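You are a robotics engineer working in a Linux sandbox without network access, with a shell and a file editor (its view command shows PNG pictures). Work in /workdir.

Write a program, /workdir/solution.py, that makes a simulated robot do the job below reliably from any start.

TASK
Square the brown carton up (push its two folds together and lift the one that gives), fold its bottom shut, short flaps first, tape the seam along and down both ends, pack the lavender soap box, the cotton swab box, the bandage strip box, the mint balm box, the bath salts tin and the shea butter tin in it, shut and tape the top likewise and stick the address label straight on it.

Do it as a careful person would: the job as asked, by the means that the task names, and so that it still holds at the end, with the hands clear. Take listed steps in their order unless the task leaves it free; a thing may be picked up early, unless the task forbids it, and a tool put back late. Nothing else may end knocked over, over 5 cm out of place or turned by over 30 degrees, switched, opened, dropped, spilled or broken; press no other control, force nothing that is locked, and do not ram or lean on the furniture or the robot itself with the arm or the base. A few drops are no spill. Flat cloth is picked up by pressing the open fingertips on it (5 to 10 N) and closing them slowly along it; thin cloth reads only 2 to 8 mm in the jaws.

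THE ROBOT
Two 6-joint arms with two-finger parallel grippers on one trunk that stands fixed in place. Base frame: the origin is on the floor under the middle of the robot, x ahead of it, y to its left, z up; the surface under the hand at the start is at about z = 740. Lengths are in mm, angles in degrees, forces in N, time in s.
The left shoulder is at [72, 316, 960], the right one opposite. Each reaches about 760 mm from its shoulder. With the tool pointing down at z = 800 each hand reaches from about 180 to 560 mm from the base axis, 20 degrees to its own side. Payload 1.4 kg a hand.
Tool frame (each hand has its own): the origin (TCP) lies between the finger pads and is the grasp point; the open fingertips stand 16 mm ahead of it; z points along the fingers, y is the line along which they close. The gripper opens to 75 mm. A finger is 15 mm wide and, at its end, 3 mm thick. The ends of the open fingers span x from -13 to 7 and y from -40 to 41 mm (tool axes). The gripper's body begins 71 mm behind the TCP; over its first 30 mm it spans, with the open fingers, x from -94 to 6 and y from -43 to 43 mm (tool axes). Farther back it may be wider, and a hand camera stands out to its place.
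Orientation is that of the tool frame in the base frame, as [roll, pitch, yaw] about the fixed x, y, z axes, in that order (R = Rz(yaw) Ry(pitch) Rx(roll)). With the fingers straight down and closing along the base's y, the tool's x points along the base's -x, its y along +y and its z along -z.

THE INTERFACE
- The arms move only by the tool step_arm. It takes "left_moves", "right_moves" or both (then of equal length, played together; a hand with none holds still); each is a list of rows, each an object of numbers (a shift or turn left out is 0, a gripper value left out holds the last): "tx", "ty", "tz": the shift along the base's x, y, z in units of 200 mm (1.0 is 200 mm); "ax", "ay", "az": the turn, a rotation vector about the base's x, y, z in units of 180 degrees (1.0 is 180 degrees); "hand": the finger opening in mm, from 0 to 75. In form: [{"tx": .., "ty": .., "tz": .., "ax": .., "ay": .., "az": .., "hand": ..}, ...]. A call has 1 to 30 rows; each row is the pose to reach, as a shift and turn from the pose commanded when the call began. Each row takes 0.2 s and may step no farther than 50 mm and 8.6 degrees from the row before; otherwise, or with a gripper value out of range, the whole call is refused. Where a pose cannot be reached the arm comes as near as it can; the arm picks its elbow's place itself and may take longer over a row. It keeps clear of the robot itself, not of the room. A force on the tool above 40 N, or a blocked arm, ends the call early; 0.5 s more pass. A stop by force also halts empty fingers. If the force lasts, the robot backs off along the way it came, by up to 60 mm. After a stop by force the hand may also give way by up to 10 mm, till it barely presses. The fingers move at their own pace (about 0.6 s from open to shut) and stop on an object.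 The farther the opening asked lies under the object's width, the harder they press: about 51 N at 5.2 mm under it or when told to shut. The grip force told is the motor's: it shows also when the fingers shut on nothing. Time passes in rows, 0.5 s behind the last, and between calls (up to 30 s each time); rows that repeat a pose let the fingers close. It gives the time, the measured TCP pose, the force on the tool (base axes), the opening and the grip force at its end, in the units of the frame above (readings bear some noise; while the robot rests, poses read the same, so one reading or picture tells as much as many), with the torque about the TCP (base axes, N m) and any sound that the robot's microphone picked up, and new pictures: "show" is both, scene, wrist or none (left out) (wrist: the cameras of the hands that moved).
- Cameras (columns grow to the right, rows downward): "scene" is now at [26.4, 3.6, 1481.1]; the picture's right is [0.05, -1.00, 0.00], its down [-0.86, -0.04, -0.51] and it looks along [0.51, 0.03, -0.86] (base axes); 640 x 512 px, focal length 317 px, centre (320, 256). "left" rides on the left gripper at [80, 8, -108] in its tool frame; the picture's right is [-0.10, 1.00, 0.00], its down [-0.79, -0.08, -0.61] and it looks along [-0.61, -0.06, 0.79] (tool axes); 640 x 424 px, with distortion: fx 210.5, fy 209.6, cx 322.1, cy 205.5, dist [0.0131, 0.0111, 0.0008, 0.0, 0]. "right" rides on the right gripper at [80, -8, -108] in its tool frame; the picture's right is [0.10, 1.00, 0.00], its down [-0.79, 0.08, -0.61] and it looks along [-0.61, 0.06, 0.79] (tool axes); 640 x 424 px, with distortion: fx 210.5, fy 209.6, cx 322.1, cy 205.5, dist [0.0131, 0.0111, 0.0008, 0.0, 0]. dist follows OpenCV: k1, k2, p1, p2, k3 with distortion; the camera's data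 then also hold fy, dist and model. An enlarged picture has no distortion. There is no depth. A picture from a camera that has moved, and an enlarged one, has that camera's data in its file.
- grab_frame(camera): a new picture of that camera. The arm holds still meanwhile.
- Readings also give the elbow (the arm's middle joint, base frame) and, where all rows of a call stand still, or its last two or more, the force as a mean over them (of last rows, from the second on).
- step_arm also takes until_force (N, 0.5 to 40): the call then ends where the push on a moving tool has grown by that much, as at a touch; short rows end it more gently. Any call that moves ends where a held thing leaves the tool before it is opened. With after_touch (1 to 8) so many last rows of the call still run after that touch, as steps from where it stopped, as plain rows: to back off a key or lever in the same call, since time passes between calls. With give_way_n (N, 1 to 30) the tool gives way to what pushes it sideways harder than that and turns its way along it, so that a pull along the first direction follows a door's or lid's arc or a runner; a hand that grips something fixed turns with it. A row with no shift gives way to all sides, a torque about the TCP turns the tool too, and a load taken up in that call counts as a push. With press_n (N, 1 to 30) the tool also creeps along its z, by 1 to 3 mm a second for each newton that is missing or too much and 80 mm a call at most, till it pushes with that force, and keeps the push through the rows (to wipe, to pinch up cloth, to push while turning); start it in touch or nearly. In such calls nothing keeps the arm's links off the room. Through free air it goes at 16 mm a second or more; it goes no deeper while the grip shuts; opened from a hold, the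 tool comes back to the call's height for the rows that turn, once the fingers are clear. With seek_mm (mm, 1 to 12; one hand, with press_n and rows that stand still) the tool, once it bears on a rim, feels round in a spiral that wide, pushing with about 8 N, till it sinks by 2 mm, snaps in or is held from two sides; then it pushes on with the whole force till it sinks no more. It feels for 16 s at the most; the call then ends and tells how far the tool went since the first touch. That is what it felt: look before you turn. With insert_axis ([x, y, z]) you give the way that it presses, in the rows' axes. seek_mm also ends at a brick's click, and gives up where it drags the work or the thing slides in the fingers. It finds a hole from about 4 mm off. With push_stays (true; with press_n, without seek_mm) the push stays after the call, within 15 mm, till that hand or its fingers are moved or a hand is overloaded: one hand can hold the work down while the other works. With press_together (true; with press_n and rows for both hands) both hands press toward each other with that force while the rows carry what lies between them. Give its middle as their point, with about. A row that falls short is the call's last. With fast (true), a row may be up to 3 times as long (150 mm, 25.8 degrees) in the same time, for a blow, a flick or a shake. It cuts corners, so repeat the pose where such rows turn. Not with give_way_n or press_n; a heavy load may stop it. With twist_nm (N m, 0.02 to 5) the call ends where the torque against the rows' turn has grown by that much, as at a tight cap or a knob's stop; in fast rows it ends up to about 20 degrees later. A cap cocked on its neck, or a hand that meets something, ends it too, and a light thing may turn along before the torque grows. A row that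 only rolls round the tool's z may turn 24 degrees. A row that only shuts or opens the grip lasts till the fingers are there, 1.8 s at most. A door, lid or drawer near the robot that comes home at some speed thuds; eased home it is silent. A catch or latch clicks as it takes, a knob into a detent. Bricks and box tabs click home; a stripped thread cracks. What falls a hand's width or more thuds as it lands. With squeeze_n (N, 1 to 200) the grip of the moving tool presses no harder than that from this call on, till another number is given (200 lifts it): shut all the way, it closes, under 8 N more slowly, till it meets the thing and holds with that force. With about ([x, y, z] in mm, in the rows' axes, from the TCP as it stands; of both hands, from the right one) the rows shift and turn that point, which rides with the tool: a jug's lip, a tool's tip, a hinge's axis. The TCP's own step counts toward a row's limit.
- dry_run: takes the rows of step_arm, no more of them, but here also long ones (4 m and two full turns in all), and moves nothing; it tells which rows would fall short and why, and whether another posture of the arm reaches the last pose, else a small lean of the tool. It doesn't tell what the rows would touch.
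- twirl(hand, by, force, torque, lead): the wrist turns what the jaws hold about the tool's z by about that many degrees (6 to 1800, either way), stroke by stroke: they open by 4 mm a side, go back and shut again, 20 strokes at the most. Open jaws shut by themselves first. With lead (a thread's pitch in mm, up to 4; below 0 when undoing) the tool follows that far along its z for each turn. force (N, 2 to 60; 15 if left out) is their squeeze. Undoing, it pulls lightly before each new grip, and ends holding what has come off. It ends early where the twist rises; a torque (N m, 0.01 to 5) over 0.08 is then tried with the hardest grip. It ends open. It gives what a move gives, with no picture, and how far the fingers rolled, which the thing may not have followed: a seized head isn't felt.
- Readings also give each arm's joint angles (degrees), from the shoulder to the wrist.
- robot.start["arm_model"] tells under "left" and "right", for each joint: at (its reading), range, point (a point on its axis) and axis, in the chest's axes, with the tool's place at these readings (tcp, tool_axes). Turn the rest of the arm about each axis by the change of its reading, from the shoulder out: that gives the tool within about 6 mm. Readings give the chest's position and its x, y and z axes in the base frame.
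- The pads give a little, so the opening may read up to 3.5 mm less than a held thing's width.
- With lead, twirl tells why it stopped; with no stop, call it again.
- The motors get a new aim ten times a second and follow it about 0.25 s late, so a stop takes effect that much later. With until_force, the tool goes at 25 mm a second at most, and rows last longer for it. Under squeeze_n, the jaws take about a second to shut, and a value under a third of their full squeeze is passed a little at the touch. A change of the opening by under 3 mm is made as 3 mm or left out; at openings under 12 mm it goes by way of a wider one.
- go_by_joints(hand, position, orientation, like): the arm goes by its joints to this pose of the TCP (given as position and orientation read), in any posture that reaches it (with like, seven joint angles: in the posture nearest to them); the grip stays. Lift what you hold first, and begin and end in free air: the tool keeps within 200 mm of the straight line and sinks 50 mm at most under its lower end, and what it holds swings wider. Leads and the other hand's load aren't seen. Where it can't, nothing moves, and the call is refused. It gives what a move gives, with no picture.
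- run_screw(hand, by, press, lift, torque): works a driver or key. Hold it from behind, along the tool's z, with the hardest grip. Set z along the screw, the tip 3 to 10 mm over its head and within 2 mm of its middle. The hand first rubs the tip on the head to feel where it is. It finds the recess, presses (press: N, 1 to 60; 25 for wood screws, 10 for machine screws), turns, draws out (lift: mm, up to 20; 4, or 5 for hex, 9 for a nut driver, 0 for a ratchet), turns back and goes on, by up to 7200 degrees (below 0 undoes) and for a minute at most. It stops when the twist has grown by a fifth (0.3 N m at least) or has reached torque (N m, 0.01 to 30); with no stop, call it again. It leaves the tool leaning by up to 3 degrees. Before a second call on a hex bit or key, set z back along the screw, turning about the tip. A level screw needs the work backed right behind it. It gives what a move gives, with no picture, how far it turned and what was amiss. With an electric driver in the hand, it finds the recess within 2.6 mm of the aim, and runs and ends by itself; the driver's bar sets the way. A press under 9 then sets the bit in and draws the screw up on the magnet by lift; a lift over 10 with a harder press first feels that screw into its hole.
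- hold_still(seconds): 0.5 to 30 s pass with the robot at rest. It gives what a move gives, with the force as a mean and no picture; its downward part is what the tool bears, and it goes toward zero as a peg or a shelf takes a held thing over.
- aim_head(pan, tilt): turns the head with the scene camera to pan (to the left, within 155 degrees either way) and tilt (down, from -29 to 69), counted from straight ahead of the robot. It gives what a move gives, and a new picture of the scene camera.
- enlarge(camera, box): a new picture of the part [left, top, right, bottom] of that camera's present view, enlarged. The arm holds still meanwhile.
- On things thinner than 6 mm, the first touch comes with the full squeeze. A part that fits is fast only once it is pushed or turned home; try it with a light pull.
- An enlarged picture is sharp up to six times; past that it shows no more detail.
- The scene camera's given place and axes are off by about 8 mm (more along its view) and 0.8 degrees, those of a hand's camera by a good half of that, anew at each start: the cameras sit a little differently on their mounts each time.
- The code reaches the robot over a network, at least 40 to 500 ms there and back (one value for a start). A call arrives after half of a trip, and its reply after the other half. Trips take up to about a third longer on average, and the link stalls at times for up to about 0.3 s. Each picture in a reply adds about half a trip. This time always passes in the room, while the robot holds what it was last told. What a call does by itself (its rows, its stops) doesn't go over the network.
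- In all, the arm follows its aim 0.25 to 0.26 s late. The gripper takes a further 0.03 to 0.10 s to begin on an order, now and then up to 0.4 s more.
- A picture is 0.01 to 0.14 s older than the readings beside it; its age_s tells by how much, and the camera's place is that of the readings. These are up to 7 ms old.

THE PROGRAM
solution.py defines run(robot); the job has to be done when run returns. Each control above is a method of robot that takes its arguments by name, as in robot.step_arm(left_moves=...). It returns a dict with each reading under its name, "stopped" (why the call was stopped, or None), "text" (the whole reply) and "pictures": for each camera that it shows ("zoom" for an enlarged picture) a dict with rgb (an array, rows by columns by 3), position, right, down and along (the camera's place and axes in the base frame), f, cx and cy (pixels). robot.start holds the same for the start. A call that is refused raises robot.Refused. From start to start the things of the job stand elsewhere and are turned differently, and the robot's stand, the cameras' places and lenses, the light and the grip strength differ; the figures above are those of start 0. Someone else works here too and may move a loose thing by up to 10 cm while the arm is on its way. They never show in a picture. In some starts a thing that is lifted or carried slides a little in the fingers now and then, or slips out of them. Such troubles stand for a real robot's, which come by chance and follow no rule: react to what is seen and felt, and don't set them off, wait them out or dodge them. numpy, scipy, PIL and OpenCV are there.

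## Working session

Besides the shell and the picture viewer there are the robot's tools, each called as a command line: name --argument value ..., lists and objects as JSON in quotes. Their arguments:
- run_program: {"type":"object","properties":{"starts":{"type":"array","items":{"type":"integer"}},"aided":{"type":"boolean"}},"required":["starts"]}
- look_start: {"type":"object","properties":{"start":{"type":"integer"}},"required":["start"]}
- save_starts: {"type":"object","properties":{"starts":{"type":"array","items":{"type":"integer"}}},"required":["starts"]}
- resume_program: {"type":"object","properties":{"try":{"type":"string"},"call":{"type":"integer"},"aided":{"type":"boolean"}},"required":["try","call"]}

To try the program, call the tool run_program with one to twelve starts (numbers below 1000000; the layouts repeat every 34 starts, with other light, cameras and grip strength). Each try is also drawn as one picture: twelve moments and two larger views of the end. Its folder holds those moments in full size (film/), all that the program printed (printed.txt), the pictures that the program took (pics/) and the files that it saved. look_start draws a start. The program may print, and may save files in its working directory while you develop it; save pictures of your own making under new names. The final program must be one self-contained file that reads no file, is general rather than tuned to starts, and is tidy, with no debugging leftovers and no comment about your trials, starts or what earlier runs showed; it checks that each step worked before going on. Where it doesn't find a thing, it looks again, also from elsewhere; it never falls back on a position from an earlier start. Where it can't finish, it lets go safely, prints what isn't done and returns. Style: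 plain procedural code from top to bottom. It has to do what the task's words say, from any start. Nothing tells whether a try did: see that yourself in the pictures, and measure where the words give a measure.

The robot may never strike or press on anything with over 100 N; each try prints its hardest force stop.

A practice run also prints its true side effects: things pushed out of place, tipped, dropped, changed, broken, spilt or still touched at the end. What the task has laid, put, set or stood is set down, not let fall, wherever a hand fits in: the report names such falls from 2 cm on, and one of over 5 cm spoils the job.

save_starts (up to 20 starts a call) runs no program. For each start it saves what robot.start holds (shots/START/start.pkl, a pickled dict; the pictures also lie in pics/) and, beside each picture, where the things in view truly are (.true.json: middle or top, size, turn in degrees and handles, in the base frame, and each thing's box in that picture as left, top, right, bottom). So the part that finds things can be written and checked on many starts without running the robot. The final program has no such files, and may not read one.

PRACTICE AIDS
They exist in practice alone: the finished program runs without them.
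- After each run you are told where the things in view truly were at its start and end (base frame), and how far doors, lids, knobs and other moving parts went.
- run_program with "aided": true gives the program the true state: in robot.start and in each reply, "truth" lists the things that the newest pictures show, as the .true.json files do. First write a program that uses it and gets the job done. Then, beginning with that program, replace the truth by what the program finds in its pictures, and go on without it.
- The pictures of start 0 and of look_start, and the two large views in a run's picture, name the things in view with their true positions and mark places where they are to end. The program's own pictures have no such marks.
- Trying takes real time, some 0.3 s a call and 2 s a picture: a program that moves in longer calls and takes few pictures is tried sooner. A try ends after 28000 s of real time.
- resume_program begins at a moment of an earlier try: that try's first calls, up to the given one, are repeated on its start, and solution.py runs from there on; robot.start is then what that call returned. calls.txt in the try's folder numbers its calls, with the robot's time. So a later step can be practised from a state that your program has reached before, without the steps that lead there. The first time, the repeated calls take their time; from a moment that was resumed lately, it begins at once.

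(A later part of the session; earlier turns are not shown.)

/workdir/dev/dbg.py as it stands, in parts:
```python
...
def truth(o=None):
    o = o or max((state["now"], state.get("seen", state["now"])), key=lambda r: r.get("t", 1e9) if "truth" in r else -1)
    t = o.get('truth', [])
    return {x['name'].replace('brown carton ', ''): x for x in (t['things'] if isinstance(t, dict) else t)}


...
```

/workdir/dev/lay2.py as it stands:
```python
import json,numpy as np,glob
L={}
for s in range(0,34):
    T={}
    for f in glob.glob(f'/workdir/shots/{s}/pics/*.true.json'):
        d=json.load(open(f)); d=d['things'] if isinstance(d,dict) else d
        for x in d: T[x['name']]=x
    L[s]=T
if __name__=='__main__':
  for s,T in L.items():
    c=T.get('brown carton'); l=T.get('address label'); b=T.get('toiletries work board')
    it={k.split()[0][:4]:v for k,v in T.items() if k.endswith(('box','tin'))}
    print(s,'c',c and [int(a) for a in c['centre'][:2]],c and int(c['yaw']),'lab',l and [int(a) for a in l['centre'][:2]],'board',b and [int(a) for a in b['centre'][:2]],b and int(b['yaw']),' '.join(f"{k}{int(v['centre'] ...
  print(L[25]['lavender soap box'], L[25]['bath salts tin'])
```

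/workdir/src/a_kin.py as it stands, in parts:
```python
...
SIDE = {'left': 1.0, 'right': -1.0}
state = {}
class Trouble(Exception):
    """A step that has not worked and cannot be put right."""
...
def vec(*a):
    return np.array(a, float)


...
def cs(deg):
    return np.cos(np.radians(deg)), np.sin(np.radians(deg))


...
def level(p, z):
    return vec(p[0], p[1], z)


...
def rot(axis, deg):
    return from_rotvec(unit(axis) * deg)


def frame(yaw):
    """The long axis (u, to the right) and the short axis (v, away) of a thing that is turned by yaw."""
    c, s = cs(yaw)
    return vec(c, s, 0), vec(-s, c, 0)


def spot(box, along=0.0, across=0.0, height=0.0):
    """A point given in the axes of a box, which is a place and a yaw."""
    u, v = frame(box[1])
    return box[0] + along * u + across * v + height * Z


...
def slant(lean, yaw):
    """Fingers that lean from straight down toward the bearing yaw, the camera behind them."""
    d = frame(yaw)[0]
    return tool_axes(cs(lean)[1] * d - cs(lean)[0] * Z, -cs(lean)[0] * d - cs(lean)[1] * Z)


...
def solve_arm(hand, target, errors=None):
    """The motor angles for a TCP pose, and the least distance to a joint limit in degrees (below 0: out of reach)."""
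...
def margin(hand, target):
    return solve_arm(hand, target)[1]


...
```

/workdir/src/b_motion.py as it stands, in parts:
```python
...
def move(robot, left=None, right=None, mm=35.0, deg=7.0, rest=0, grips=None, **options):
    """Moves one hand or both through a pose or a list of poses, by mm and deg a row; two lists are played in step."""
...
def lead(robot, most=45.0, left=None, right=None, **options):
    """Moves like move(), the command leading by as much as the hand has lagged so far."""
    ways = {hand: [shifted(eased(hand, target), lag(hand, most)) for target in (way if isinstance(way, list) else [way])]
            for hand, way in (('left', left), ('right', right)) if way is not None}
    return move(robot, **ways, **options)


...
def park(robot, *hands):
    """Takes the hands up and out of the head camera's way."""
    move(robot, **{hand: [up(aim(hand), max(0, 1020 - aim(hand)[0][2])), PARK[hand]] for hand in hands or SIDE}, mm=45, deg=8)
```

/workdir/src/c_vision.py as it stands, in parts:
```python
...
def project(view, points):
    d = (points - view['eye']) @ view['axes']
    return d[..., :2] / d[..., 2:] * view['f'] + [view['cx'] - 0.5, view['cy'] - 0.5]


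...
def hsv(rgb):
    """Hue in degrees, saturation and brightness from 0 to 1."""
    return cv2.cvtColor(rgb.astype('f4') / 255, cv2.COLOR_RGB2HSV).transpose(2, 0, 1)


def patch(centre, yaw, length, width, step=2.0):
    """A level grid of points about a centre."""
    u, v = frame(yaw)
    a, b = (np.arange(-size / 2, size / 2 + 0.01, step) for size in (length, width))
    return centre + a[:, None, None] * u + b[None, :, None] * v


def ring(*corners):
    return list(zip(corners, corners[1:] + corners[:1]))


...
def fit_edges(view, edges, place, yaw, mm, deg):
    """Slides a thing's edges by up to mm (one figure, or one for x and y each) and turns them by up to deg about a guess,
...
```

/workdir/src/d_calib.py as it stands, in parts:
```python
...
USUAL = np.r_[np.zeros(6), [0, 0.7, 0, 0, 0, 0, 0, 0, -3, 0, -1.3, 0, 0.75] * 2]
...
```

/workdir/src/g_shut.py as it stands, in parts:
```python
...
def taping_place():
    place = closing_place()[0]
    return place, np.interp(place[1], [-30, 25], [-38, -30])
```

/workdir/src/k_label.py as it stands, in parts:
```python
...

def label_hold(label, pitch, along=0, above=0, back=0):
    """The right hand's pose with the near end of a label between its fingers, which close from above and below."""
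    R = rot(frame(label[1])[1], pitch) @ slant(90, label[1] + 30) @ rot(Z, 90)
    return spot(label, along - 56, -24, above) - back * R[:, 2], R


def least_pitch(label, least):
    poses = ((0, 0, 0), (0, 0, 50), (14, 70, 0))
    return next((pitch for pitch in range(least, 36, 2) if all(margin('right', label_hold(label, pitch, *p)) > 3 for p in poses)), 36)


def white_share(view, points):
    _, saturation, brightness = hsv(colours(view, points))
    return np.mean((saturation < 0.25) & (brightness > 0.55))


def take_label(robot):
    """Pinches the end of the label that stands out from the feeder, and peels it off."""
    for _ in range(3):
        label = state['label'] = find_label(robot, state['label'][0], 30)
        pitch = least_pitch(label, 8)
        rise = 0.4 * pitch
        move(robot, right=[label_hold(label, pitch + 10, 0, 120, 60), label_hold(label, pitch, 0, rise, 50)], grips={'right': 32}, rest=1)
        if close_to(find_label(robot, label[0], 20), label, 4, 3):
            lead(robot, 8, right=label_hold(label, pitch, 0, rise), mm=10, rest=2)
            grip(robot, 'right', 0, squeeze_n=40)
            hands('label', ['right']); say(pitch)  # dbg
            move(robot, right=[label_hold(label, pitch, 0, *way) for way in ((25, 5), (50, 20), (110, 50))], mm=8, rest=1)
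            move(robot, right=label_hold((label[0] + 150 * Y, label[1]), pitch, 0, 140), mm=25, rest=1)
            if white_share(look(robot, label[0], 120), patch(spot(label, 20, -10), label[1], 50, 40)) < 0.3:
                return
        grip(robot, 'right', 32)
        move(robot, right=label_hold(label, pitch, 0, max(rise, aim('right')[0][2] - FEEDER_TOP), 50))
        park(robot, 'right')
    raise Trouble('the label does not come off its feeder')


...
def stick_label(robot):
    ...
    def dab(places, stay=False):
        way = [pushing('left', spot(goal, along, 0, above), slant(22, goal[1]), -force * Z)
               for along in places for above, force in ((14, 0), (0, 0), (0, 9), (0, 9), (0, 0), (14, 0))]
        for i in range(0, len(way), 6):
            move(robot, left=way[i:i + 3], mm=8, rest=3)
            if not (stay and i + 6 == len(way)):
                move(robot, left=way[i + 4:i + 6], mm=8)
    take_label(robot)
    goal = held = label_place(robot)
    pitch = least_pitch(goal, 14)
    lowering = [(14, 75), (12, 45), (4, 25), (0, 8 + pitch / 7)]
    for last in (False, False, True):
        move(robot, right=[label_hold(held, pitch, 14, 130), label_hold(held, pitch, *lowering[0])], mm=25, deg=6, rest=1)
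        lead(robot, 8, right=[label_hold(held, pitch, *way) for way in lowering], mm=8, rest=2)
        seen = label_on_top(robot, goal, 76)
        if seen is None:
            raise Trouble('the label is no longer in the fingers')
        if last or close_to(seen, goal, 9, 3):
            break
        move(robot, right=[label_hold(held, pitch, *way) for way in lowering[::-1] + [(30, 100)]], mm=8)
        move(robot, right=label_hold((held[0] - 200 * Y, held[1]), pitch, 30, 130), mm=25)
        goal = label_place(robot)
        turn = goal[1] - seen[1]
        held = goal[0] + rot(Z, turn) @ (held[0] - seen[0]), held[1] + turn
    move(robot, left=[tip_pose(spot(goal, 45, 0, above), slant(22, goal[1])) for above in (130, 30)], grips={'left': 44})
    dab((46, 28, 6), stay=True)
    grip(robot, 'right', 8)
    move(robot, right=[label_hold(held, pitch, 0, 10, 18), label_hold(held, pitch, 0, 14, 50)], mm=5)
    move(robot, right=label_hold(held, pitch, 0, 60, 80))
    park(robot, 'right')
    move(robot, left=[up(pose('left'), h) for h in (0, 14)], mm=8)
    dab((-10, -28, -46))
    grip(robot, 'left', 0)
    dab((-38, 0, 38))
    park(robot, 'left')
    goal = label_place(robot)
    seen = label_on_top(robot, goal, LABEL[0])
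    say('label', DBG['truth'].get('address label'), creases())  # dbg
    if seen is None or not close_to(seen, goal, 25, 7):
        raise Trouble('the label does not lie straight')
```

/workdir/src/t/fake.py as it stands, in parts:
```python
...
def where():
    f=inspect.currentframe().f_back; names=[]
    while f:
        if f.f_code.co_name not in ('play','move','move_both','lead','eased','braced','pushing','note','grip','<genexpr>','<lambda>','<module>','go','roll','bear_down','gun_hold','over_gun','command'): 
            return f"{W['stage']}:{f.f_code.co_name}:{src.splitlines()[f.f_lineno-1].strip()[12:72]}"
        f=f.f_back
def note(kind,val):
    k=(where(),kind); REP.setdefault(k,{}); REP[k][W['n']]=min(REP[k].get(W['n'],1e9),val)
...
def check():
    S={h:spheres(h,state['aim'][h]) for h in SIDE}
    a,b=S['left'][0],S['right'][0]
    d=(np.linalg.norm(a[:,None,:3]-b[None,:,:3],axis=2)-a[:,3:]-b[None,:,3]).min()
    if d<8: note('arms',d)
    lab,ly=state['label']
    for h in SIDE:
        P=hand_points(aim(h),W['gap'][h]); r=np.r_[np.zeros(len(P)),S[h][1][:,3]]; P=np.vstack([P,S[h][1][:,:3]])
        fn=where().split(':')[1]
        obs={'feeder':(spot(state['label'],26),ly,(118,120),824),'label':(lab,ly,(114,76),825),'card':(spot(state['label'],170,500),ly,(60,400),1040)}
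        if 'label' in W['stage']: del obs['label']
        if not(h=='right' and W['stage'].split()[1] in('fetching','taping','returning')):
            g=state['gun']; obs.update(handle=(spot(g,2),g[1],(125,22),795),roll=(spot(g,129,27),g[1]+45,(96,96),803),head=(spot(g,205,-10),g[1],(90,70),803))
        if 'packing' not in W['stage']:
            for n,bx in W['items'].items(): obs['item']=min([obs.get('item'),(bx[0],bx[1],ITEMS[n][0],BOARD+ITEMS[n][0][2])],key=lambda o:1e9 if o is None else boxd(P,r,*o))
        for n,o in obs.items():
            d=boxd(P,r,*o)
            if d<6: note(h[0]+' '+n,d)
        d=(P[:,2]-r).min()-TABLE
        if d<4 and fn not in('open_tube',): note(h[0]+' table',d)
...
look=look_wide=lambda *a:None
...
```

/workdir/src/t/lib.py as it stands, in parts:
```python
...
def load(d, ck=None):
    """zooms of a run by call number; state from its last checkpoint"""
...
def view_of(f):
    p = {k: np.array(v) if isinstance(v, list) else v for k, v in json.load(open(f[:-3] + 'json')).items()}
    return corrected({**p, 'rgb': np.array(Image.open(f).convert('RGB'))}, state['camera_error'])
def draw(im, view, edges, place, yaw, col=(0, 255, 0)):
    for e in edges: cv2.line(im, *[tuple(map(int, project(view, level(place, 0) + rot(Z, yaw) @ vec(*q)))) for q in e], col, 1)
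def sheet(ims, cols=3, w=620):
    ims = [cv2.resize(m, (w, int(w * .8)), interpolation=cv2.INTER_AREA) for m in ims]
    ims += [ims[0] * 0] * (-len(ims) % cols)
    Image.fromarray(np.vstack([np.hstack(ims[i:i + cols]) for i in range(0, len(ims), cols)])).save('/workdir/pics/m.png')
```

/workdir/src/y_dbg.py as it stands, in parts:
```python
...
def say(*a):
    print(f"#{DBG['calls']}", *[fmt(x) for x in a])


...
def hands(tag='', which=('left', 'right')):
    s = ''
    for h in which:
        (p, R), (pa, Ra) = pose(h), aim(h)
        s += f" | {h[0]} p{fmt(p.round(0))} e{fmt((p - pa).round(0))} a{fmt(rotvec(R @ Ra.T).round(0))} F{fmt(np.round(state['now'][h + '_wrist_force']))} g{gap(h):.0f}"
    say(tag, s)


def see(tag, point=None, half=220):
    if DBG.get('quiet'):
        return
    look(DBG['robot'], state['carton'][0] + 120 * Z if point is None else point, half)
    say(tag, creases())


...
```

```bash
cd /workdir; cat > /tmp/k1.py <<'EOF'
exec(open('/workdir/src/t/lib.py').read())
exec(open('/workdir/dev/lay2.py').read().split("if __name__")[0]); TRUTH=L
state.update(errors={h:USUAL[6:19] for h in SIDE})
def lh(label,off,roll,pitch,along=0,above=0,back=0,across=-24):
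    R = rot(frame(label[1])[1], pitch) @ slant(90, label[1] + off) @ rot(Z, roll)
    return spot(label, along - 56, across, above) - back * R[:, 2], R
def rng(label,off,roll,poses):
    ok=[p for p in range(-6,42,2) if all(margin('right',lh(label,off,roll,p,*a))>2 for a in poses)]
    return f'{ok[0]:3}..{ok[-1]:<3}' if ok else '   -    '
for n in (19,15,22,23,0,26,28):
    l=TRUTH[n]['address label']; state['label']=lab=vec(*l['centre']),l['yaw']+90
    tp=taping_place(); goal=spot(tp,0,-35,100),tp[1]
    print(n,lab[0][:2],tp[0][:2],round(tp[1]))
    for roll in (90,-90):
        print('  feeder',roll,*[rng(lab,off,roll,((0,0,0),(0,0,50),(0,50,10))) for off in (0,15,30,40,50,60)])
        for dy in (0,15):
            print('  carton',roll,*[rng((spot((tp[0],tp[1]+dy),0,-35,100),tp[1]+dy),off,roll,((0,10,0),(0,12,30),(14,60,0))) for off in (0,15,30,40,50,60)],dy)
    print(solve_arm('right',lh(goal,30,90,15,0,10)))
EOF
python3 /tmp/k1.py
```

```text
19 [ 411. -474.] [406. -30.] -38
  feeder 90  12..40    4..40    4..40   16..40     -        -    
  carton 90    -        -        -        -        -        -     0
  carton 90    -        -        -        -        -        -     15
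  feeder -90    -        -        -        -        -        -    
  carton -90  24..40    6..40    2..40    6..40   12..40   26..40  0
  carton -90   4..40    2..40   10..40   16..40   26..40   40..40  15
(array([ 67.78807109,  31.65802539, 152.18445381, -50.71155766, 159.40009273, 139.94158766]), np.float64(-21.941587656935212))
15 [ 418. -492.] [413. -30.] -38
  feeder 90   8..40    4..40   12..40     -        -        -    
  carton 90    -        -        -        -        -        -     0
  carton 90    -        -        -        -        -        -     15
  feeder -90    -        -        -        -        -        -    
  carton -90  24..40    6..40    2..40    6..40   14..40   26..40  0
  carton -90   4..40    2..40   10..40   16..40   26..40   36..40  15
(array([ 66.3441665 ,  32.5069375 , 151.98036335, -53.93227209, 158.34535748, 137.2047288 ]), np.float64(-19.20472880058236))
22 [ 414. -377.] [409. -30.] -38
  feeder 90  20..40   12..40    4..40    6..40   18..40     -    
  carton 90    -        -        -        -        -        -     0
  carton 90    -        -        -        -        -        -     15
  feeder -90    -        -        -        -        -        -    
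  carton -90  24..40    6..40    2..40    6..40   14..40   26..40  0
  carton -90   4..40    2..40   10..40   16..40   26..40   36..40  15
(array([ 67.16548644,  32.02666617, 152.1129315 , -52.15191636, 158.95071624, 138.72944058]), np.float64(-20.72944058257974))
23 [ 480. -348.] [470.  -6.] -35
  feeder 90  22..40   14..40    8..40    4..40    6..40   32..40 
  carton 90    -        -       8..8    16..16     -        -     0
  carton 90    -      10..10   18..22   26..28   32..34     -     15
  feeder -90  30..40   22..40     -        -        -        -    
  carton -90  16..40    2..40    2..40    6..40   14..40   24..40  0
  carton -90   0..40    2..40   10..40   16..40   22..40   30..40  15
(array([ 56.35347671,  38.8856345 , 145.11195003, -68.42817217, 147.08808024, 120.64899589]), np.float64(-2.6489958850919777))
0 [ 480. -398.] [470. -30.] -38
  feeder 90  18..40   10..40    4..40    4..40   16..40     -    
  carton 90    -        -       8..8      -        -        -     0
  carton 90    -      10..10   20..20   26..28     -        -     15
  feeder -90  24..40   18..26     -        -        -        -    
  carton -90  18..40    4..40    2..40    6..40   14..40   24..40  0
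  carton -90   2..40    4..40   10..40   16..40   24..40   32..40  15
(array([ 55.78373367,  37.80160798, 147.02998224, -67.0140501 , 149.68657497, 123.19475185]), np.float64(-5.194751853685872))
26 [ 566. -317.] [470.  25.] -30
  feeder 90  16..40   10..40    4..40    0..40    6..40     -    
  carton 90    -       2..2     8..10   16..16     -        -     0
  carton 90    -      10..14   18..24   24..30   28..34   34..36  15
  feeder -90  20..40   18..40   12..36    8..10     -        -    
  carton -90  12..40    0..40    2..40    6..40   12..40   22..40  0
  carton -90   0..40    2..40   10..40   14..40   22..40   28..40  15
(array([ 56.85738501,  40.26037286, 142.3037198 , -69.52547536, 143.45405844, 117.69265894]), np.float64(0.3073410564473278))
28 [ 593. -451.] [493. -30.] -38
  feeder 90   8..40    2..40   -2..40    4..40     -        -    
  carton 90    -        -       8..10   16..16     -        -     0
  carton 90   2..2    10..12   18..22   24..30   32..34     -     15
  feeder -90  14..40    8..34    2..10     -        -        -    
  carton -90  16..40    2..40    2..40    6..40   12..40   22..40  0
  carton -90   0..40    2..40   10..40   16..40   22..40   30..40  15
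(array([ 52.12961163,  39.38460364, 144.00974436, -68.32984525, 146.45317465, 119.97210422]), np.float64(-1.9721042215716267))
```

```bash
cd /workdir; cat > /tmp/k1.py <<'EOF'
exec(open('/workdir/src/t/lib.py').read())
exec(open('/workdir/dev/lay2.py').read().split("if __name__")[0]); TRUTH=L
state.update(errors={h:USUAL[6:19] for h in SIDE})
def lh(label,off,roll,pitch,tilt,along=0,above=0,back=0,across=-10):
    R = rot(frame(label[1])[1], pitch) @ rot(frame(label[1])[0], tilt) @ slant(90, label[1] + off) @ rot(Z, roll)
    return spot(label, along - 56, across, above) - back * R[:, 2], R
def best(label,off,roll,poses,p0):
    for tilt in (0,3,-3,6,-6,9,-9,12,-12,15,-15,18,-18):
        for p in range(p0,42,2):
            if all(margin('right',lh(label,off,roll,p,tilt,*a))>2 for a in poses): return f'{p:3}/{tilt:<3}'
    return '   -   '
for n in (19,15,25,22,6,32,23,0,30,26,28):
    l=TRUTH[n]['address label']; state['label']=lab=vec(*l['centre']),l['yaw']+90
    tp=taping_place(); goal=spot(tp,0,-35,100),tp[1]
    offs=(-15,-8,0,8,15)
    print(f'{n:2}',lab[0][:2],'feeder',*[best(lab,off,-90,((0,8,0),(0,8,35)),0) for off in offs],' carton',*[best(goal,off,-90,((0,10,0),(0,12,30),(14,60,0)),16) for off in offs])
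EOF
python3 /tmp/k1.py
```

```text
19 [ 411. -474.] feeder  38/0    34/0    28/0    18/6    16/12   carton    -     40/15   26/0    16/0    16/0  
15 [ 418. -492.] feeder  26/0    22/0    16/3    12/12   10/18   carton    -     40/15   24/0    16/0    16/0  
25 [ 430. -498.] feeder  26/0    22/0    18/0    14/6    10/9    carton    -     40/15   24/0    16/0    16/0  
22 [ 414. -377.] feeder  40/3    40/6    40/3    38/0    32/6    carton    -     40/15   26/0    16/0    16/0  
 6 [ 430. -448.] feeder  36/0    34/0    26/0    18/0    16/9    carton    -     40/15   24/0    16/0    16/0  
32 [ 464. -380.] feeder  24/0    28/0    30/0    28/0    22/0    carton    -       -     20/0    16/0    16/0  
23 [ 480. -348.] feeder  24/0    24/0    24/0    24/0    22/0    carton    -       -     18/0    16/0    16/0  
 0 [ 480. -398.] feeder  24/0    24/0    24/0    22/0    18/0    carton    -       -     20/0    16/0    16/0  
30 [ 480. -498.] feeder  22/0    20/0    16/0    12/0    10/0    carton    -       -     20/0    16/0    16/0  
26 [ 566. -317.] feeder  16/0    18/0    18/0    18/0    16/0    carton    -       -     16/0    16/0    16/0  
28 [ 593. -451.] feeder  14/0    14/0    12/0    10/0     8/0    carton    -       -     18/0    16/0    16/0  
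```

```bash
cd /workdir; grep -l leaflet shots/*/pics/*.true.json | wc -l; ls shots | wc -l; cat src/t/card.py | head -40; python3 - <<'EOF'
import json,glob,pickle
for f in sorted(glob.glob('/workdir/shots/*/pics/*.true.json')):
    t=json.load(open(f)); t=t['things'] if isinstance(t,dict) else t
    for x in t:
        if 'leaflet' in x['name']: print(f,x)
for f in glob.glob('/workdir/runs/*/truth.pkl'):
    L=pickle.load(open(f,'rb'))
    for k,T in L.items():
        if 'carton leaflet' in T: print(f,k,T['carton leaflet']); break
EOF
```

```text
0
34
exec(open('/workdir/src/t/lib.py').read())
exec(open('/workdir/dev/lay2.py').read().split("if __name__")[0])
for n in range(34):
    f=f'/workdir/shots/{n}/pics/000_scene.png'; state['camera_error']=np.zeros(6); v=view_of(f)
    h,s,b=hsv(v['rgb']); lab=vec(*L[n]['address label']['centre'])
    m=((s<0.16)&(b>0.6)).astype('u1'); m=cv2.morphologyEx(m,cv2.MORPH_CLOSE,np.ones((3,3)))
    # columns across the corridor: lowest white pixel beyond label.x+60
    out=[]
    for dy in (200,250,300,400,500,600,650,700,750):
        xs=np.arange(60,420,3); P=np.array([level(lab+vec(x,dy,0),TABLE) for x in xs]); px=project(v,P).round().astype(int)
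        w=[m[a[1],a[0]] if 0<=a[0]<640 and 0<=a[1]<512 else 0 for a in px]
        i=next((i for i in range(len(w)-3) if all(w[i:i+3])),None); out.append('  - ' if i is None else f'{xs[i]:4}')
    print(n,lab[:2],*out)
/workdir/runs/074_start28/truth.pkl 529 {'name': 'carton leaflet', 'centre': [870.0, 29.0, 873.0], 'size': [420.0, 193.0, 265.0], 'yaw': -104.0, 'tilt': 0, 'foot_top_z': [740.0, 1005.0]}
/workdir/runs/063_start13/truth.pkl 29 {'name': 'carton leaflet', 'centre': [670.0, -90.0, 873.0], 'size': [420.0, 193.0, 265.0], 'yaw': -90.0, 'tilt': 0, 'foot_top_z': [740.0, 1005.0]}
/workdir/runs/075_start28/truth.pkl 528 {'name': 'carton leaflet', 'centre': [870.0, 29.0, 873.0], 'size': [420.0, 193.0, 265.0], 'yaw': -104.0, 'tilt': 0, 'foot_top_z': [740.0, 1005.0]}
/workdir/runs/076_start28/truth.pkl 532 {'name': 'carton leaflet', 'centre': [870.0, 29.0, 873.0], 'size': [420.0, 193.0, 265.0], 'yaw': -104.0, 'tilt': 0, 'foot_top_z': [740.0, 1005.0]}
/workdir/runs/071_start28/truth.pkl 511 {'name': 'carton leaflet', 'centre': [870.0, 29.0, 873.0], 'size': [420.0, 193.0, 265.0], 'yaw': -104.0, 'tilt': 0, 'foot_top_z': [740.0, 1005.0]}
```

```bash
cd /workdir; python3 - <<'EOF'
p='/workdir/src/t/fake.py'; s=open(p).read()
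s=s.replace(",'card':(spot(state['label'],170,500),ly,(60,400),1040)}","}\n        d=np.where((P[:,2]-r<1005)&(P[:,1]>lab[1]+180),(lab[0]+138+0.5*(P[:,2]-740)-P[:,0])*.89-r,99).min()\n        if d<6: note(h[0]+' card',d)")
s=s.replace("'<module>','go',","'<module>','check','go',")
open(p,'w').write(s)
p='/workdir/src/k_label.py'; s=open(p).read()
a=s.index('def label_hold'); b=s.index('def white_share')
s=s[:a]+'''def label_hold(label, lean, along=0, above=0, back=0):
    """The right hand's pose with the near end of a label between its fingers, which close from above and below.
    Lean: by how much they point down, and by how much they tilt to the side."""
    u, v = frame(label[1])
    R = rot(v, lean[0]) @ rot(u, lean[1]) @ slant(90, label[1] + 9) @ rot(Z, -90)
    return spot(label, along - 55, -4, above) - back * R[:, 2], R


def least_lean(label, least, *ways):
    leans = [(pitch, tilt) for tilt in (0, 3, 6, 9, 12) for pitch in range(least, 41, 2)]
    return next((lean for lean in leans if all(margin('right', label_hold(label, lean, *way)) > 1.6 for way in ways)), (36, 6))


'''+s[b:]
a=s.index("        pitch = least_pitch(label, 8)"); b=s.index("    raise Trouble('the label does not come off")
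s=s[:a]+'''        lean = least_lean(label, 8, (0, 0), (-30, 0), (0, 20))
        along, above = 37 * (vec(1, 0) + vec(-1, 1) * cs(lean[0]))
        low = min(above, 21 * cs(lean[0])[0] + 16 * cs(lean[0])[1] - 12)
        move(robot, right=[label_hold(label, (40, 0), -40, 130), label_hold(label, lean, -36, low)], grips={'right': 42}, rest=1)
        if white_share(look(robot, label[0], 120), patch(spot(label, 25), label[1], 56, 68)) > 0.6:
            lead(robot, 8, right=label_hold(label, lean, 0, low), mm=10, rest=2)
            see('at label', label[0], 110)  # dbg
            lead(robot, 8, right=label_hold(label, lean, along, above), mm=5, rest=5, grips={'right': 0}, squeeze_n=40)
            hands('label', ['right']); say(lean); see('pinched', label[0], 110)  # dbg
            move(robot, right=[label_hold(label, lean, 0, above + h) for h in (20, 50, 110)], mm=8)
            move(robot, right=label_hold((label[0] + 170 * Y, label[1] - 20), (25, 0), 0, 140), mm=25, rest=1)
            if white_share(look(robot, label[0], 120), patch(spot(label, 20, -10), label[1], 50, 40)) < 0.3:
                return
        else:
            move(robot, right=label_hold(label, (40, 0), -40, 130))
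        park(robot, 'right')
'''+s[b:]
s=s.replace("pitch = least_pitch(goal, 14)","lean = least_lean(goal, 18, (0, 10), (0, 12, 30), (14, 60))").replace("(0, 8 + pitch / 7)","(0, 4 + lean[0] / 3)")
s=s.replace("label_hold(held, pitch","label_hold(held, lean").replace("held[1]), pitch,","held[1]), lean,").replace("dab((46, 28, 6), stay=True)","dab((47, 28), stay=True)").replace("dab((-10, -28, -46))","dab((10, -10, -28, -47))")
open(p,'w').write(s)
EOF
cat > src/t/fake_extra.py <<'EOF'
def find_label(r,*a): return state['label']
white_share=lambda v,p:1 if p.shape[1]>30 else 0
def label_on_top(r,g,l): return g
EOF
(python3 src/t/fake.py 0,1,2,3,4,6,9,12,13,15,19,21,22,23,25,26,28,29,30,32 13-20 > /tmp/f2.txt &
python3 src/t/fake.py 0,1,2,3,4,6,9,12,13,15,19,21,22,23,25,26,28,29,30,32 2-12 > /tmp/f1.txt; wait); cat /tmp/f1.txt /tmp/f2.txt
```

```text
1 bath shea DRAW-band band DRAW-lave lave DRAW-mint mint DRAW-cott cott
9 lave cott band mint DRAW-bath bath DRAW-shea shea
21 lave band bath shea DRAW-cott cott DRAW-mint mint
26 cott mint band shea DRAW-lave lave DRAW-bath bath
t 611.0000000000028
02:left:ng('left', spot(box, slide - 191 - off, 0, height), leaning(         eased l   n= 4 26:-8 21:-7 12:-4 23:-4
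02:open_tube:left=[left(4, 14, 22, 0, 4), left(0, 14, 30, 0, 4, 0.6 * shi    l item    n= 1 21:4
02:open_tube:left=[left(40, 30, 55, slide=shift), left(110, 200, 40, slid    eased r   n=19 4:-15 30:-15 28:-14 26:-12 0:-12
02:open_tube:left=[left(6, -1, 22, 5, f) for _, f in stages], right=[righ    l item    n= 1 21:-1
02:open_tube:left=[left(6, 0, 22), left(6, -2, 22, 6)], right=right(0, 0,    l item    n= 1 21:-1
02:open_tube:left=[left(6, 0, 22), left(6, -2, 22, 6)], right=right(0, 0,    r roll    n=18 13:-7 25:-7 6:-7 2:-7 22:-6
02:open_tube:left=[left(6, h, 22) for h in (120, 20)], right=[up(right(0,    l item    n= 1 21:6
02:open_tube:left=[left(6, h, 22) for h in (120, 20)], right=[up(right(0,    r roll    n= 8 2:0 6:0 21:0 19:2 22:2
02:open_tube:left=left(6, -1, 22, 5, 23), right=right(0, 24, -8), mm=6, r    l item    n= 1 21:-1
02:open_tube:right=right(0, 3, -8), mm=6)                                    l item    n= 1 21:-1
02:open_tube:right=right(0, 3, -8), mm=6)                                    r roll    n=14 2:-1 6:-1 13:-1 25:-1 21:1
02:open_tube:right=right(9, 24, -8), mm=3, rest=1)                           l item    n= 1 21:-1
02:park:**{hand: [up(aim(hand), max(0, 1020 - aim(hand)[0][2])), PAR         eased l   n=14 26:-11 21:-10 32:-10 12:-10 23:-10
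02:park:**{hand: [up(aim(hand), max(0, 1020 - aim(hand)[0][2])), PAR         eased r   n= 4 26:-5 21:-5 30:-5 4:-4
02:right:ng('right', spot(box, along, 0, height), leaning('right', bo        eased r   n= 1 26:-5
02:slide_flat:bot, press, [(0, -2, 0), (0, -2, 6)], mm=8)                    r roll    n= 1 12:6
03:stand_up:left=[hold(0, 0, 24, 70, 70), hold(0, 0, 14, 55, 4)], grips=     eased l   n= 2 26:-6 22:-4
04:crease_short_flaps:**{hand: [push(hand, angle) for angle in (100, 70, 40) eased r   n=11 28:-8 26:-6 29:-6 21:-6 0:-5
04:crease_short_flaps:**{hand: [up(push(hand, -25), 60), push(hand, -20)] fo eased r   n=13 28:-9 29:-7 9:-6 0:-6 1:-6
05:fold_long_flaps:right=[press(160), press(100)], left=[flap(near, 0, 90, - eased r   n=20 28:-24 26:-22 29:-20 21:-20 12:-20
05:fold_long_flaps:right=press(100, 0, 35), left=up(flap(far, 60, 70), 80),  eased r   n=11 28:-10 26:-8 29:-7 21:-6 0:-6
05:fold_long_flaps:right=press(25), left=flap(near, 0), mm=12, rest=1)       eased r   n= 1 28:-5
05:fold_long_flaps:right=press(70, 0, 35), grips={'right': 44}, rest=1)      eased r   n= 1 28:-6
05:fold_long_flaps:right=press(75), mm=12)                                   eased r   n=11 28:-11 26:-10 21:-8 29:-7 12:-6
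06:touch:ng(hand, spot(now, -s * (118 + off), 0, height + above), R,         eased r   n=17 26:-22 21:-20 28:-18 12:-17 23:-17
07:park:**{hand: [up(aim(hand), max(0, 1020 - aim(hand)[0][2])), PAR         eased r   n= 1 28:-5
07:take_gun:right=over_gun(gun, flipped, 0), mm=12, rest=1)                  r feeder  n=20 15:4 13:4 25:4 30:4 4:4
09:lay_gun:'right', 56)                                                      r feeder  n=20 15:4 13:4 25:4 30:4 4:4
09:park:**{hand: [up(aim(hand), max(0, 1020 - aim(hand)[0][2])), PAR         eased r   n= 7 28:-15 29:-13 26:-12 9:-11 4:-8
10:park:**{hand: [up(aim(hand), max(0, 1020 - aim(hand)[0][2])), PAR         reach l   n=20 4:-32 13:-32 25:-32 30:-32 15:-30
10:park:**{hand: [up(aim(hand), max(0, 1020 - aim(hand)[0][2])), PAR         reach r   n=20 26:-46 21:-46 12:-42 23:-42 9:-28
10:tip_over:bot, squeeze, [(0, 50, 130), (0, 30)], grips={'left': 44, 'r     l item    n=10 13:-15 19:-14 28:-2 0:2 4:3
10:tip_over:bot, squeeze, [(0, 50, 130), (0, 30)], grips={'left': 44, 'r     r feeder  n= 2 12:5 23:5
10:tip_over:bot, squeeze, [(0, 50, 130), (0, 30)], grips={'left': 44, 'r     r handle  n=13 2:-10 6:-10 3:-10 28:-10 19:-9
10:tip_over:bot, squeeze, [(0, 50, 130), (0, 30)], grips={'left': 44, 'r     r label   n= 6 12:-12 23:-12 32:2 21:4 0:5
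10:tip_over:bot, squeeze, [(0, 50, 130), (0, 30)], grips={'left': 44, 'r     r roll    n=12 22:-7 3:-7 32:-7 0:-7 12:-7
10:tip_over:bot, squeeze, [(0, 6), (0, 3, 0, 8)], mm=6, rest=2)              l item    n=10 13:-19 19:-17 4:-5 28:-4 0:-2
10:tip_over:bot, squeeze, [(0, 6), (0, 3, 0, 8)], mm=6, rest=2)              r feeder  n= 2 12:3 23:3
10:tip_over:bot, squeeze, [(0, 6), (0, 3, 0, 8)], mm=6, rest=2)              r handle  n=10 3:-17 2:-17 6:-17 28:-16 19:-11
10:tip_over:bot, squeeze, [(0, 6), (0, 3, 0, 8)], mm=6, rest=2)              r label   n= 6 12:-16 23:-16 32:-3 22:-2 21:-1
10:tip_over:bot, squeeze, [(0, 6), (0, 3, 0, 8)], mm=6, rest=2)              r roll    n=10 22:-7 32:-7 3:-7 0:-7 12:-7
10:tip_over:bot, squeeze, [(1, 3, -3, 8)], mm=5, rest=2)                     l item    n= 1 28:5
10:tip_over:bot, squeeze, [(1, 3, -3, 8)], mm=5, rest=2)                     r roll    n=13 15:-18 19:-15 3:-14 0:-12 2:-8
10:tip_over:bot, squeeze, [(1, 3, -3, 8)], mm=5, rest=2)                     reach r   n= 1 26:-8
10:tip_over:bot, squeeze, [(1, 6, -3), (1, 30)], mm=8)                       l item    n= 4 28:2 25:5 29:5 6:6
10:tip_over:bot, squeeze, [(1, 6, -3), (1, 30)], mm=8)                       r roll    n=15 15:-22 19:-22 3:-22 13:-21 25:-21
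10:tip_over:bot, squeeze, [(1, 6, -3), (1, 30)], mm=8)                       reach r   n= 4 26:-22 21:-14 12:-3 23:-3
10:tip_over:bot, squeeze, [(1, 60, 110)])                                    reach l   n=20 4:-24 13:-24 25:-24 30:-24 15:-22
10:tip_over:bot, squeeze, [(1, 60, 110)])                                    reach r   n=20 26:-42 21:-41 12:-31 23:-31 9:-21
10:tip_over:bot, squeeze, [(t, 3, 16, 8) for t in np.linspace(0, 1, 13)]     l item    n= 2 13:3 19:4
10:tip_over:bot, squeeze, [(t, 3, 16, 8) for t in np.linspace(0, 1, 13)]     r handle  n= 4 3:5 2:5 6:5 28:6
10:tip_over:bot, squeeze, [(t, 3, 16, 8) for t in np.linspace(0, 1, 13)]     r label   n= 2 12:-11 23:-11
10:tip_over:bot, squeeze, [(t, 3, 16, 8) for t in np.linspace(0, 1, 13)]     r roll    n= 8 13:-5 25:-5 15:-5 19:-5 0:-5
10:tip_over:bot, squeeze, [(t, 3, 16, 8) for t in np.linspace(0, 1, 13)]     reach r   n= 1 26:-8
10:touch:ng(hand, spot(now, -s * (118 + off), 0, height + above), R,         eased l   n=20 28:-21 29:-19 0:-16 1:-16 4:-16
10:touch:ng(hand, spot(now, -s * (118 + off), 0, height + above), R,         eased r   n=17 26:-22 21:-20 28:-18 12:-17 23:-17
11:park:**{hand: [up(aim(hand), max(0, 1020 - aim(hand)[0][2])), PAR         eased l   n=20 12:-52 23:-52 21:-45 32:-12 22:-12
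11:park:**{hand: [up(aim(hand), max(0, 1020 - aim(hand)[0][2])), PAR         eased r   n= 3 32:-5 22:-4 0:-4
11:stand_up:left=[hold(0, 0, 24, 70, 70), hold(0, 0, 14, 55, 4)], grips=     eased l   n=10 26:-14 21:-13 12:-12 23:-12 9:-9
11:stand_up:left=hold(1, 90, 86, 0, -5), mm=6, rest=1)                       eased l   n= 2 28:-14 29:-8
11:stand_up:left=hold(1, 90, 86, 70), mm=15)                                 eased l   n= 7 28:-22 29:-16 9:-13 26:-10 4:-9
11:stand_up:left=way, mm=15, deg=4)                                          eased l   n= 4 28:-13 29:-7 21:-6 26:-5
12:draw_near:left=[pushing('left', p, R, 2 * pull - 4 * Z) for p in way],    l card    n= 3 1:-28 26:-16 9:-12
12:draw_near:left=[tip_pose(way[0], R), pushing('left', way[0], R, -4 * Z    l card    n= 3 1:-41 26:-29 9:-26
12:draw_near:left=[up(poses[0], 130), poses[0]], grips={'left': 0})          eased l   n= 3 1:-8 9:-8 26:-7
12:draw_near:left=[up(poses[0], 130), poses[0]], grips={'left': 0})          l card    n= 3 26:-0 1:3 9:3
12:pack_item:'left', 0, squeeze_n=12)                                        l card    n= 8 19:-45 2:-38 15:-28 30:-17 22:-9
12:pack_item:8, left=way[1:], mm=10, deg=4, rest=1)                          eased l   n= 1 28:-4
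12:pack_item:left=[(level(target[0], RIM + 70), target[1]), up(target, 60    eased l   n=18 4:-14 1:-12 23:-12 26:-12 30:-12
12:pack_item:left=[(level(target[0], RIM + 70), target[1]), up(target, 60    l card    n= 4 19:-27 2:-20 15:-11 30:2
12:pack_item:left=[up(way[-1], 22)] + way[-3::-1], mm=14, deg=5)             eased l   n= 3 28:-10 4:-7 29:-5
12:pack_item:left=poses, mm=mm, deg=6, rest=1)                               eased l   n=18 4:-12 23:-11 30:-11 1:-11 26:-11
12:pack_item:left=poses, mm=mm, deg=6, rest=1)                               l card    n= 6 19:-36 2:-29 15:-17 30:-8 22:2
12:pack_item:left=target, mm=12, rest=1)                                     l card    n= 8 19:-54 2:-46 15:-38 30:-25 22:-17
12:park:**{hand: [up(aim(hand), max(0, 1020 - aim(hand)[0][2])), PAR         eased l   n=16 21:-12 26:-8 15:-7 1:-7 9:-7
t 366.7999999999931
13:park:**{hand: [up(aim(hand), max(0, 1020 - aim(hand)[0][2])), PAR         eased r   n= 3 28:-6 26:-6 21:-5
15:fold_long_flaps:right=[press(160), press(100)], left=[flap(near, 0, 90, - eased r   n=11 28:-13 26:-11 21:-9 29:-9 12:-8
15:park:**{hand: [up(aim(hand), max(0, 1020 - aim(hand)[0][2])), PAR         eased r   n= 4 28:-8 26:-6 29:-6 21:-5
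16:park:**{hand: [up(aim(hand), max(0, 1020 - aim(hand)[0][2])), PAR         eased r   n=13 12:-6 23:-6 3:-6 28:-6 32:-6
16:touch:ng(hand, spot(now, -s * (118 + off), 0, height + above), R,         eased r   n= 6 26:-13 21:-11 28:-9 12:-8 23:-8
17:park:**{hand: [up(aim(hand), max(0, 1020 - aim(hand)[0][2])), PAR         eased r   n= 1 28:-5
17:take_gun:right=over_gun(gun, flipped, 0), mm=12, rest=1)                  r feeder  n=20 15:4 13:4 25:4 30:4 4:4
19:lay_gun:'right', 56)                                                      r feeder  n=20 15:4 13:4 25:4 30:4 4:4
19:park:**{hand: [up(aim(hand), max(0, 1020 - aim(hand)[0][2])), PAR         eased r   n= 7 28:-15 29:-13 26:-12 9:-11 4:-8
20:dab:left=way[i + 4:i + 6], mm=8)                                          arms      n= 2 3:8 32:8
20:dab:left=way[i:i + 3], mm=8, rest=3)                                      arms      n=20 28:-0 3:0 32:0 29:2 1:3
20:dab:ng('left', spot(goal, along, 0, above), slant(22, goal[1]),           eased l   n= 2 28:-8 29:-5
20:park:**{hand: [up(aim(hand), max(0, 1020 - aim(hand)[0][2])), PAR         arms      n=20 15:-86 22:-84 19:-82 2:-64 6:-64
20:park:**{hand: [up(aim(hand), max(0, 1020 - aim(hand)[0][2])), PAR         eased l   n=20 0:-15 1:-15 4:-15 30:-15 9:-15
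20:park:**{hand: [up(aim(hand), max(0, 1020 - aim(hand)[0][2])), PAR         eased r   n=10 30:-24 0:-24 1:-24 4:-24 9:-24
20:park:**{hand: [up(aim(hand), max(0, 1020 - aim(hand)[0][2])), PAR         reach r   n=12 19:-32 22:-31 15:-31 2:-27 6:-27
20:stick_label:'right', 8)                                                   arms      n=20 28:-0 29:4 12:4 23:4 9:4
20:stick_label:left=[tip_pose(spot(goal, 45, 0, above), slant(22, goal[1]))  eased l   n=20 28:-17 29:-15 9:-14 0:-14 1:-14
20:stick_label:right=[label_hold(held, lean, 0, 10, 18), label_hold(held, l  arms      n= 7 28:-15 29:-12 0:0 1:0 4:0
20:stick_label:right=label_hold(held, lean, 0, 60, 80))                      arms      n=20 29:-64 28:-62 0:-61 1:-61 4:-61
20:stick_label:right=label_hold(held, lean, 0, 60, 80))                      eased r   n= 4 2:-21 6:-21 13:-21 25:-21
20:stick_label:right=label_hold(held, lean, 0, 60, 80))                      reach r   n= 3 19:-11 22:-11 15:-10
20:take_label:8, right=label_hold(label, lean, along, above), mm=5, rest=5   r feeder  n= 7 4:6 28:6 15:6 13:6 25:6
20:take_label:right=[label_hold(label, (40, 0), -40, 130), label_hold(labe   eased r   n= 9 15:-27 13:-19 25:-19 19:-13 30:-10
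```

```bash
cd /workdir; cat > src/t/card.py <<'EOF'
exec(open('/workdir/src/t/lib.py').read())
exec(open('/workdir/dev/lay2.py').read().split("if __name__")[0])
C={}; ims=[]
E=ring((-210,0,744),(210,0,744),(210,135,1005),(-210,135,1005))
for n in range(34):
    f=f'/workdir/shots/{n}/pics/000_scene.png'; state['camera_error']=np.zeros(6); v=view_of(f)
    lab=vec(*L[n]['address label']['centre'])
    h,s,b=hsv(v['rgb']); m=((s<0.2)&(b>0.55)).astype('f4')
    best=[]
    for x in range(120,340,15):
        for y in range(150,800,20):
            for yaw in range(-120,-59,6):
                P=np.array([[(a,0.51*z,744+z) for a in np.linspace(-205,205,12)] for z in np.linspace(4,258,8)])@rot(Z,yaw).T+level(lab+vec(x,y,0),0)
                Q=np.array([[(a,-25,740) for a in np.linspace(-205,205,12)],[(a,0.51*z,744+z) for a in(-230,230) for z in np.linspace(0,150,6)]])@rot(Z,yaw).T+level(lab+vec(x,y,0),0)
                g=lambda P:cv2.remap(m,project(v,P).astype('f4'),None,cv2.INTER_LINEAR).mean()
                best.append((g(P)-g(Q),x,y,yaw))
    _,x,y,yaw=max(best)
    p,yaw,sc=fit_edges(v,E,lab+vec(x,y,0),yaw,30,8)
    C[n]=(p,yaw); print(n,lab[:2],(p-lab)[:2].round(),round(yaw),round(sc,2),end=' | ')
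    im=v['rgb'].copy(); draw(im,v,E,p,yaw); ims.append(im)
pickle.dump(C,open('/workdir/src/t/cards.pkl','wb'))
sheet(ims[:24],6,310)
EOF
time python3 src/t/card.py
```

```text
0 [ 480. -398.] [159. 492.] -99 0.47 | 1 [ 530. -398.] [102. 445.] -119 0.45 | 2 [ 430. -448.] [129. 227.] -129 0.53 | 3 [ 464. -433.] [ 90. 430.] -115 0.49 | 4 [ 530. -498.] [127. 549.] -126 0.46 | 5 [ 466. -440.] [212. 556.] -104 0.52 | 6 [ 430. -448.] [177. 378.] -125 0.41 | 7 [ 530. -448.] [183. 498.] -126 0.51 | 8 [ 480. -398.] [262. 554.] -112 0.5 | 9 [ 568. -371.] [217. 337.] -81 0.58 | 10 [ 469. -420.] [191. 647.] -95 0.5 | 11 [ 561. -426.] [190. 562.] -116 0.53 | 12 [ 480. -348.] [171. 472.] -107 0.46 | 13 [ 430. -498.] [165. 422.] -110 0.44 | 14 [ 565. -434.] [173. 530.] -122 0.57 | 15 [ 418. -492.] [112. 228.] -119 0.44 | 16 [ 512. -378.] [209. 542.] -129 0.52 | 17 [ 464. -390.] [ 92. 240.] -118 0.46 | 18 [ 465. -442.] [182. 422.] -114 0.53 | 19 [ 411. -474.] [287. 491.] -87 0.66 | 20 [ 515. -350.] [110. 483.] -112 0.47 | 21 [ 515. -330.] [292. 478.] -84 0.69 | 22 [ 414. -377.] [ 90. 265.] -123 0.41 | 23 [ 480. -348.] [147. 418.] -92 0.68 | 24 [ 462. -427.] [296. 419.] -86 0.6 | 25 [ 430. -498.] [185. 494.] -82 0.74 | 26 [ 566. -317.] [153. 391.] -106 0.48 | 27 [ 520. -426.] [234. 463.] -84 0.72 | 28 [ 593. -451.] [211. 501.] -101 0.71 | 29 [ 580. -398.] [198. 510.] -95 0.69 | 30 [ 480. -498.] [166. 404.] -93 0.52 | 31 [ 565. -426.] [229. 443.] -78 0.68 | 32 [ 464. -380.] [313. 595.] -128 0.49 | 33 [ 530. -498.] [162. 435.] -111 0.45 | 
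real	0m44.086s
user	0m43.523s
sys	0m0.247s
```

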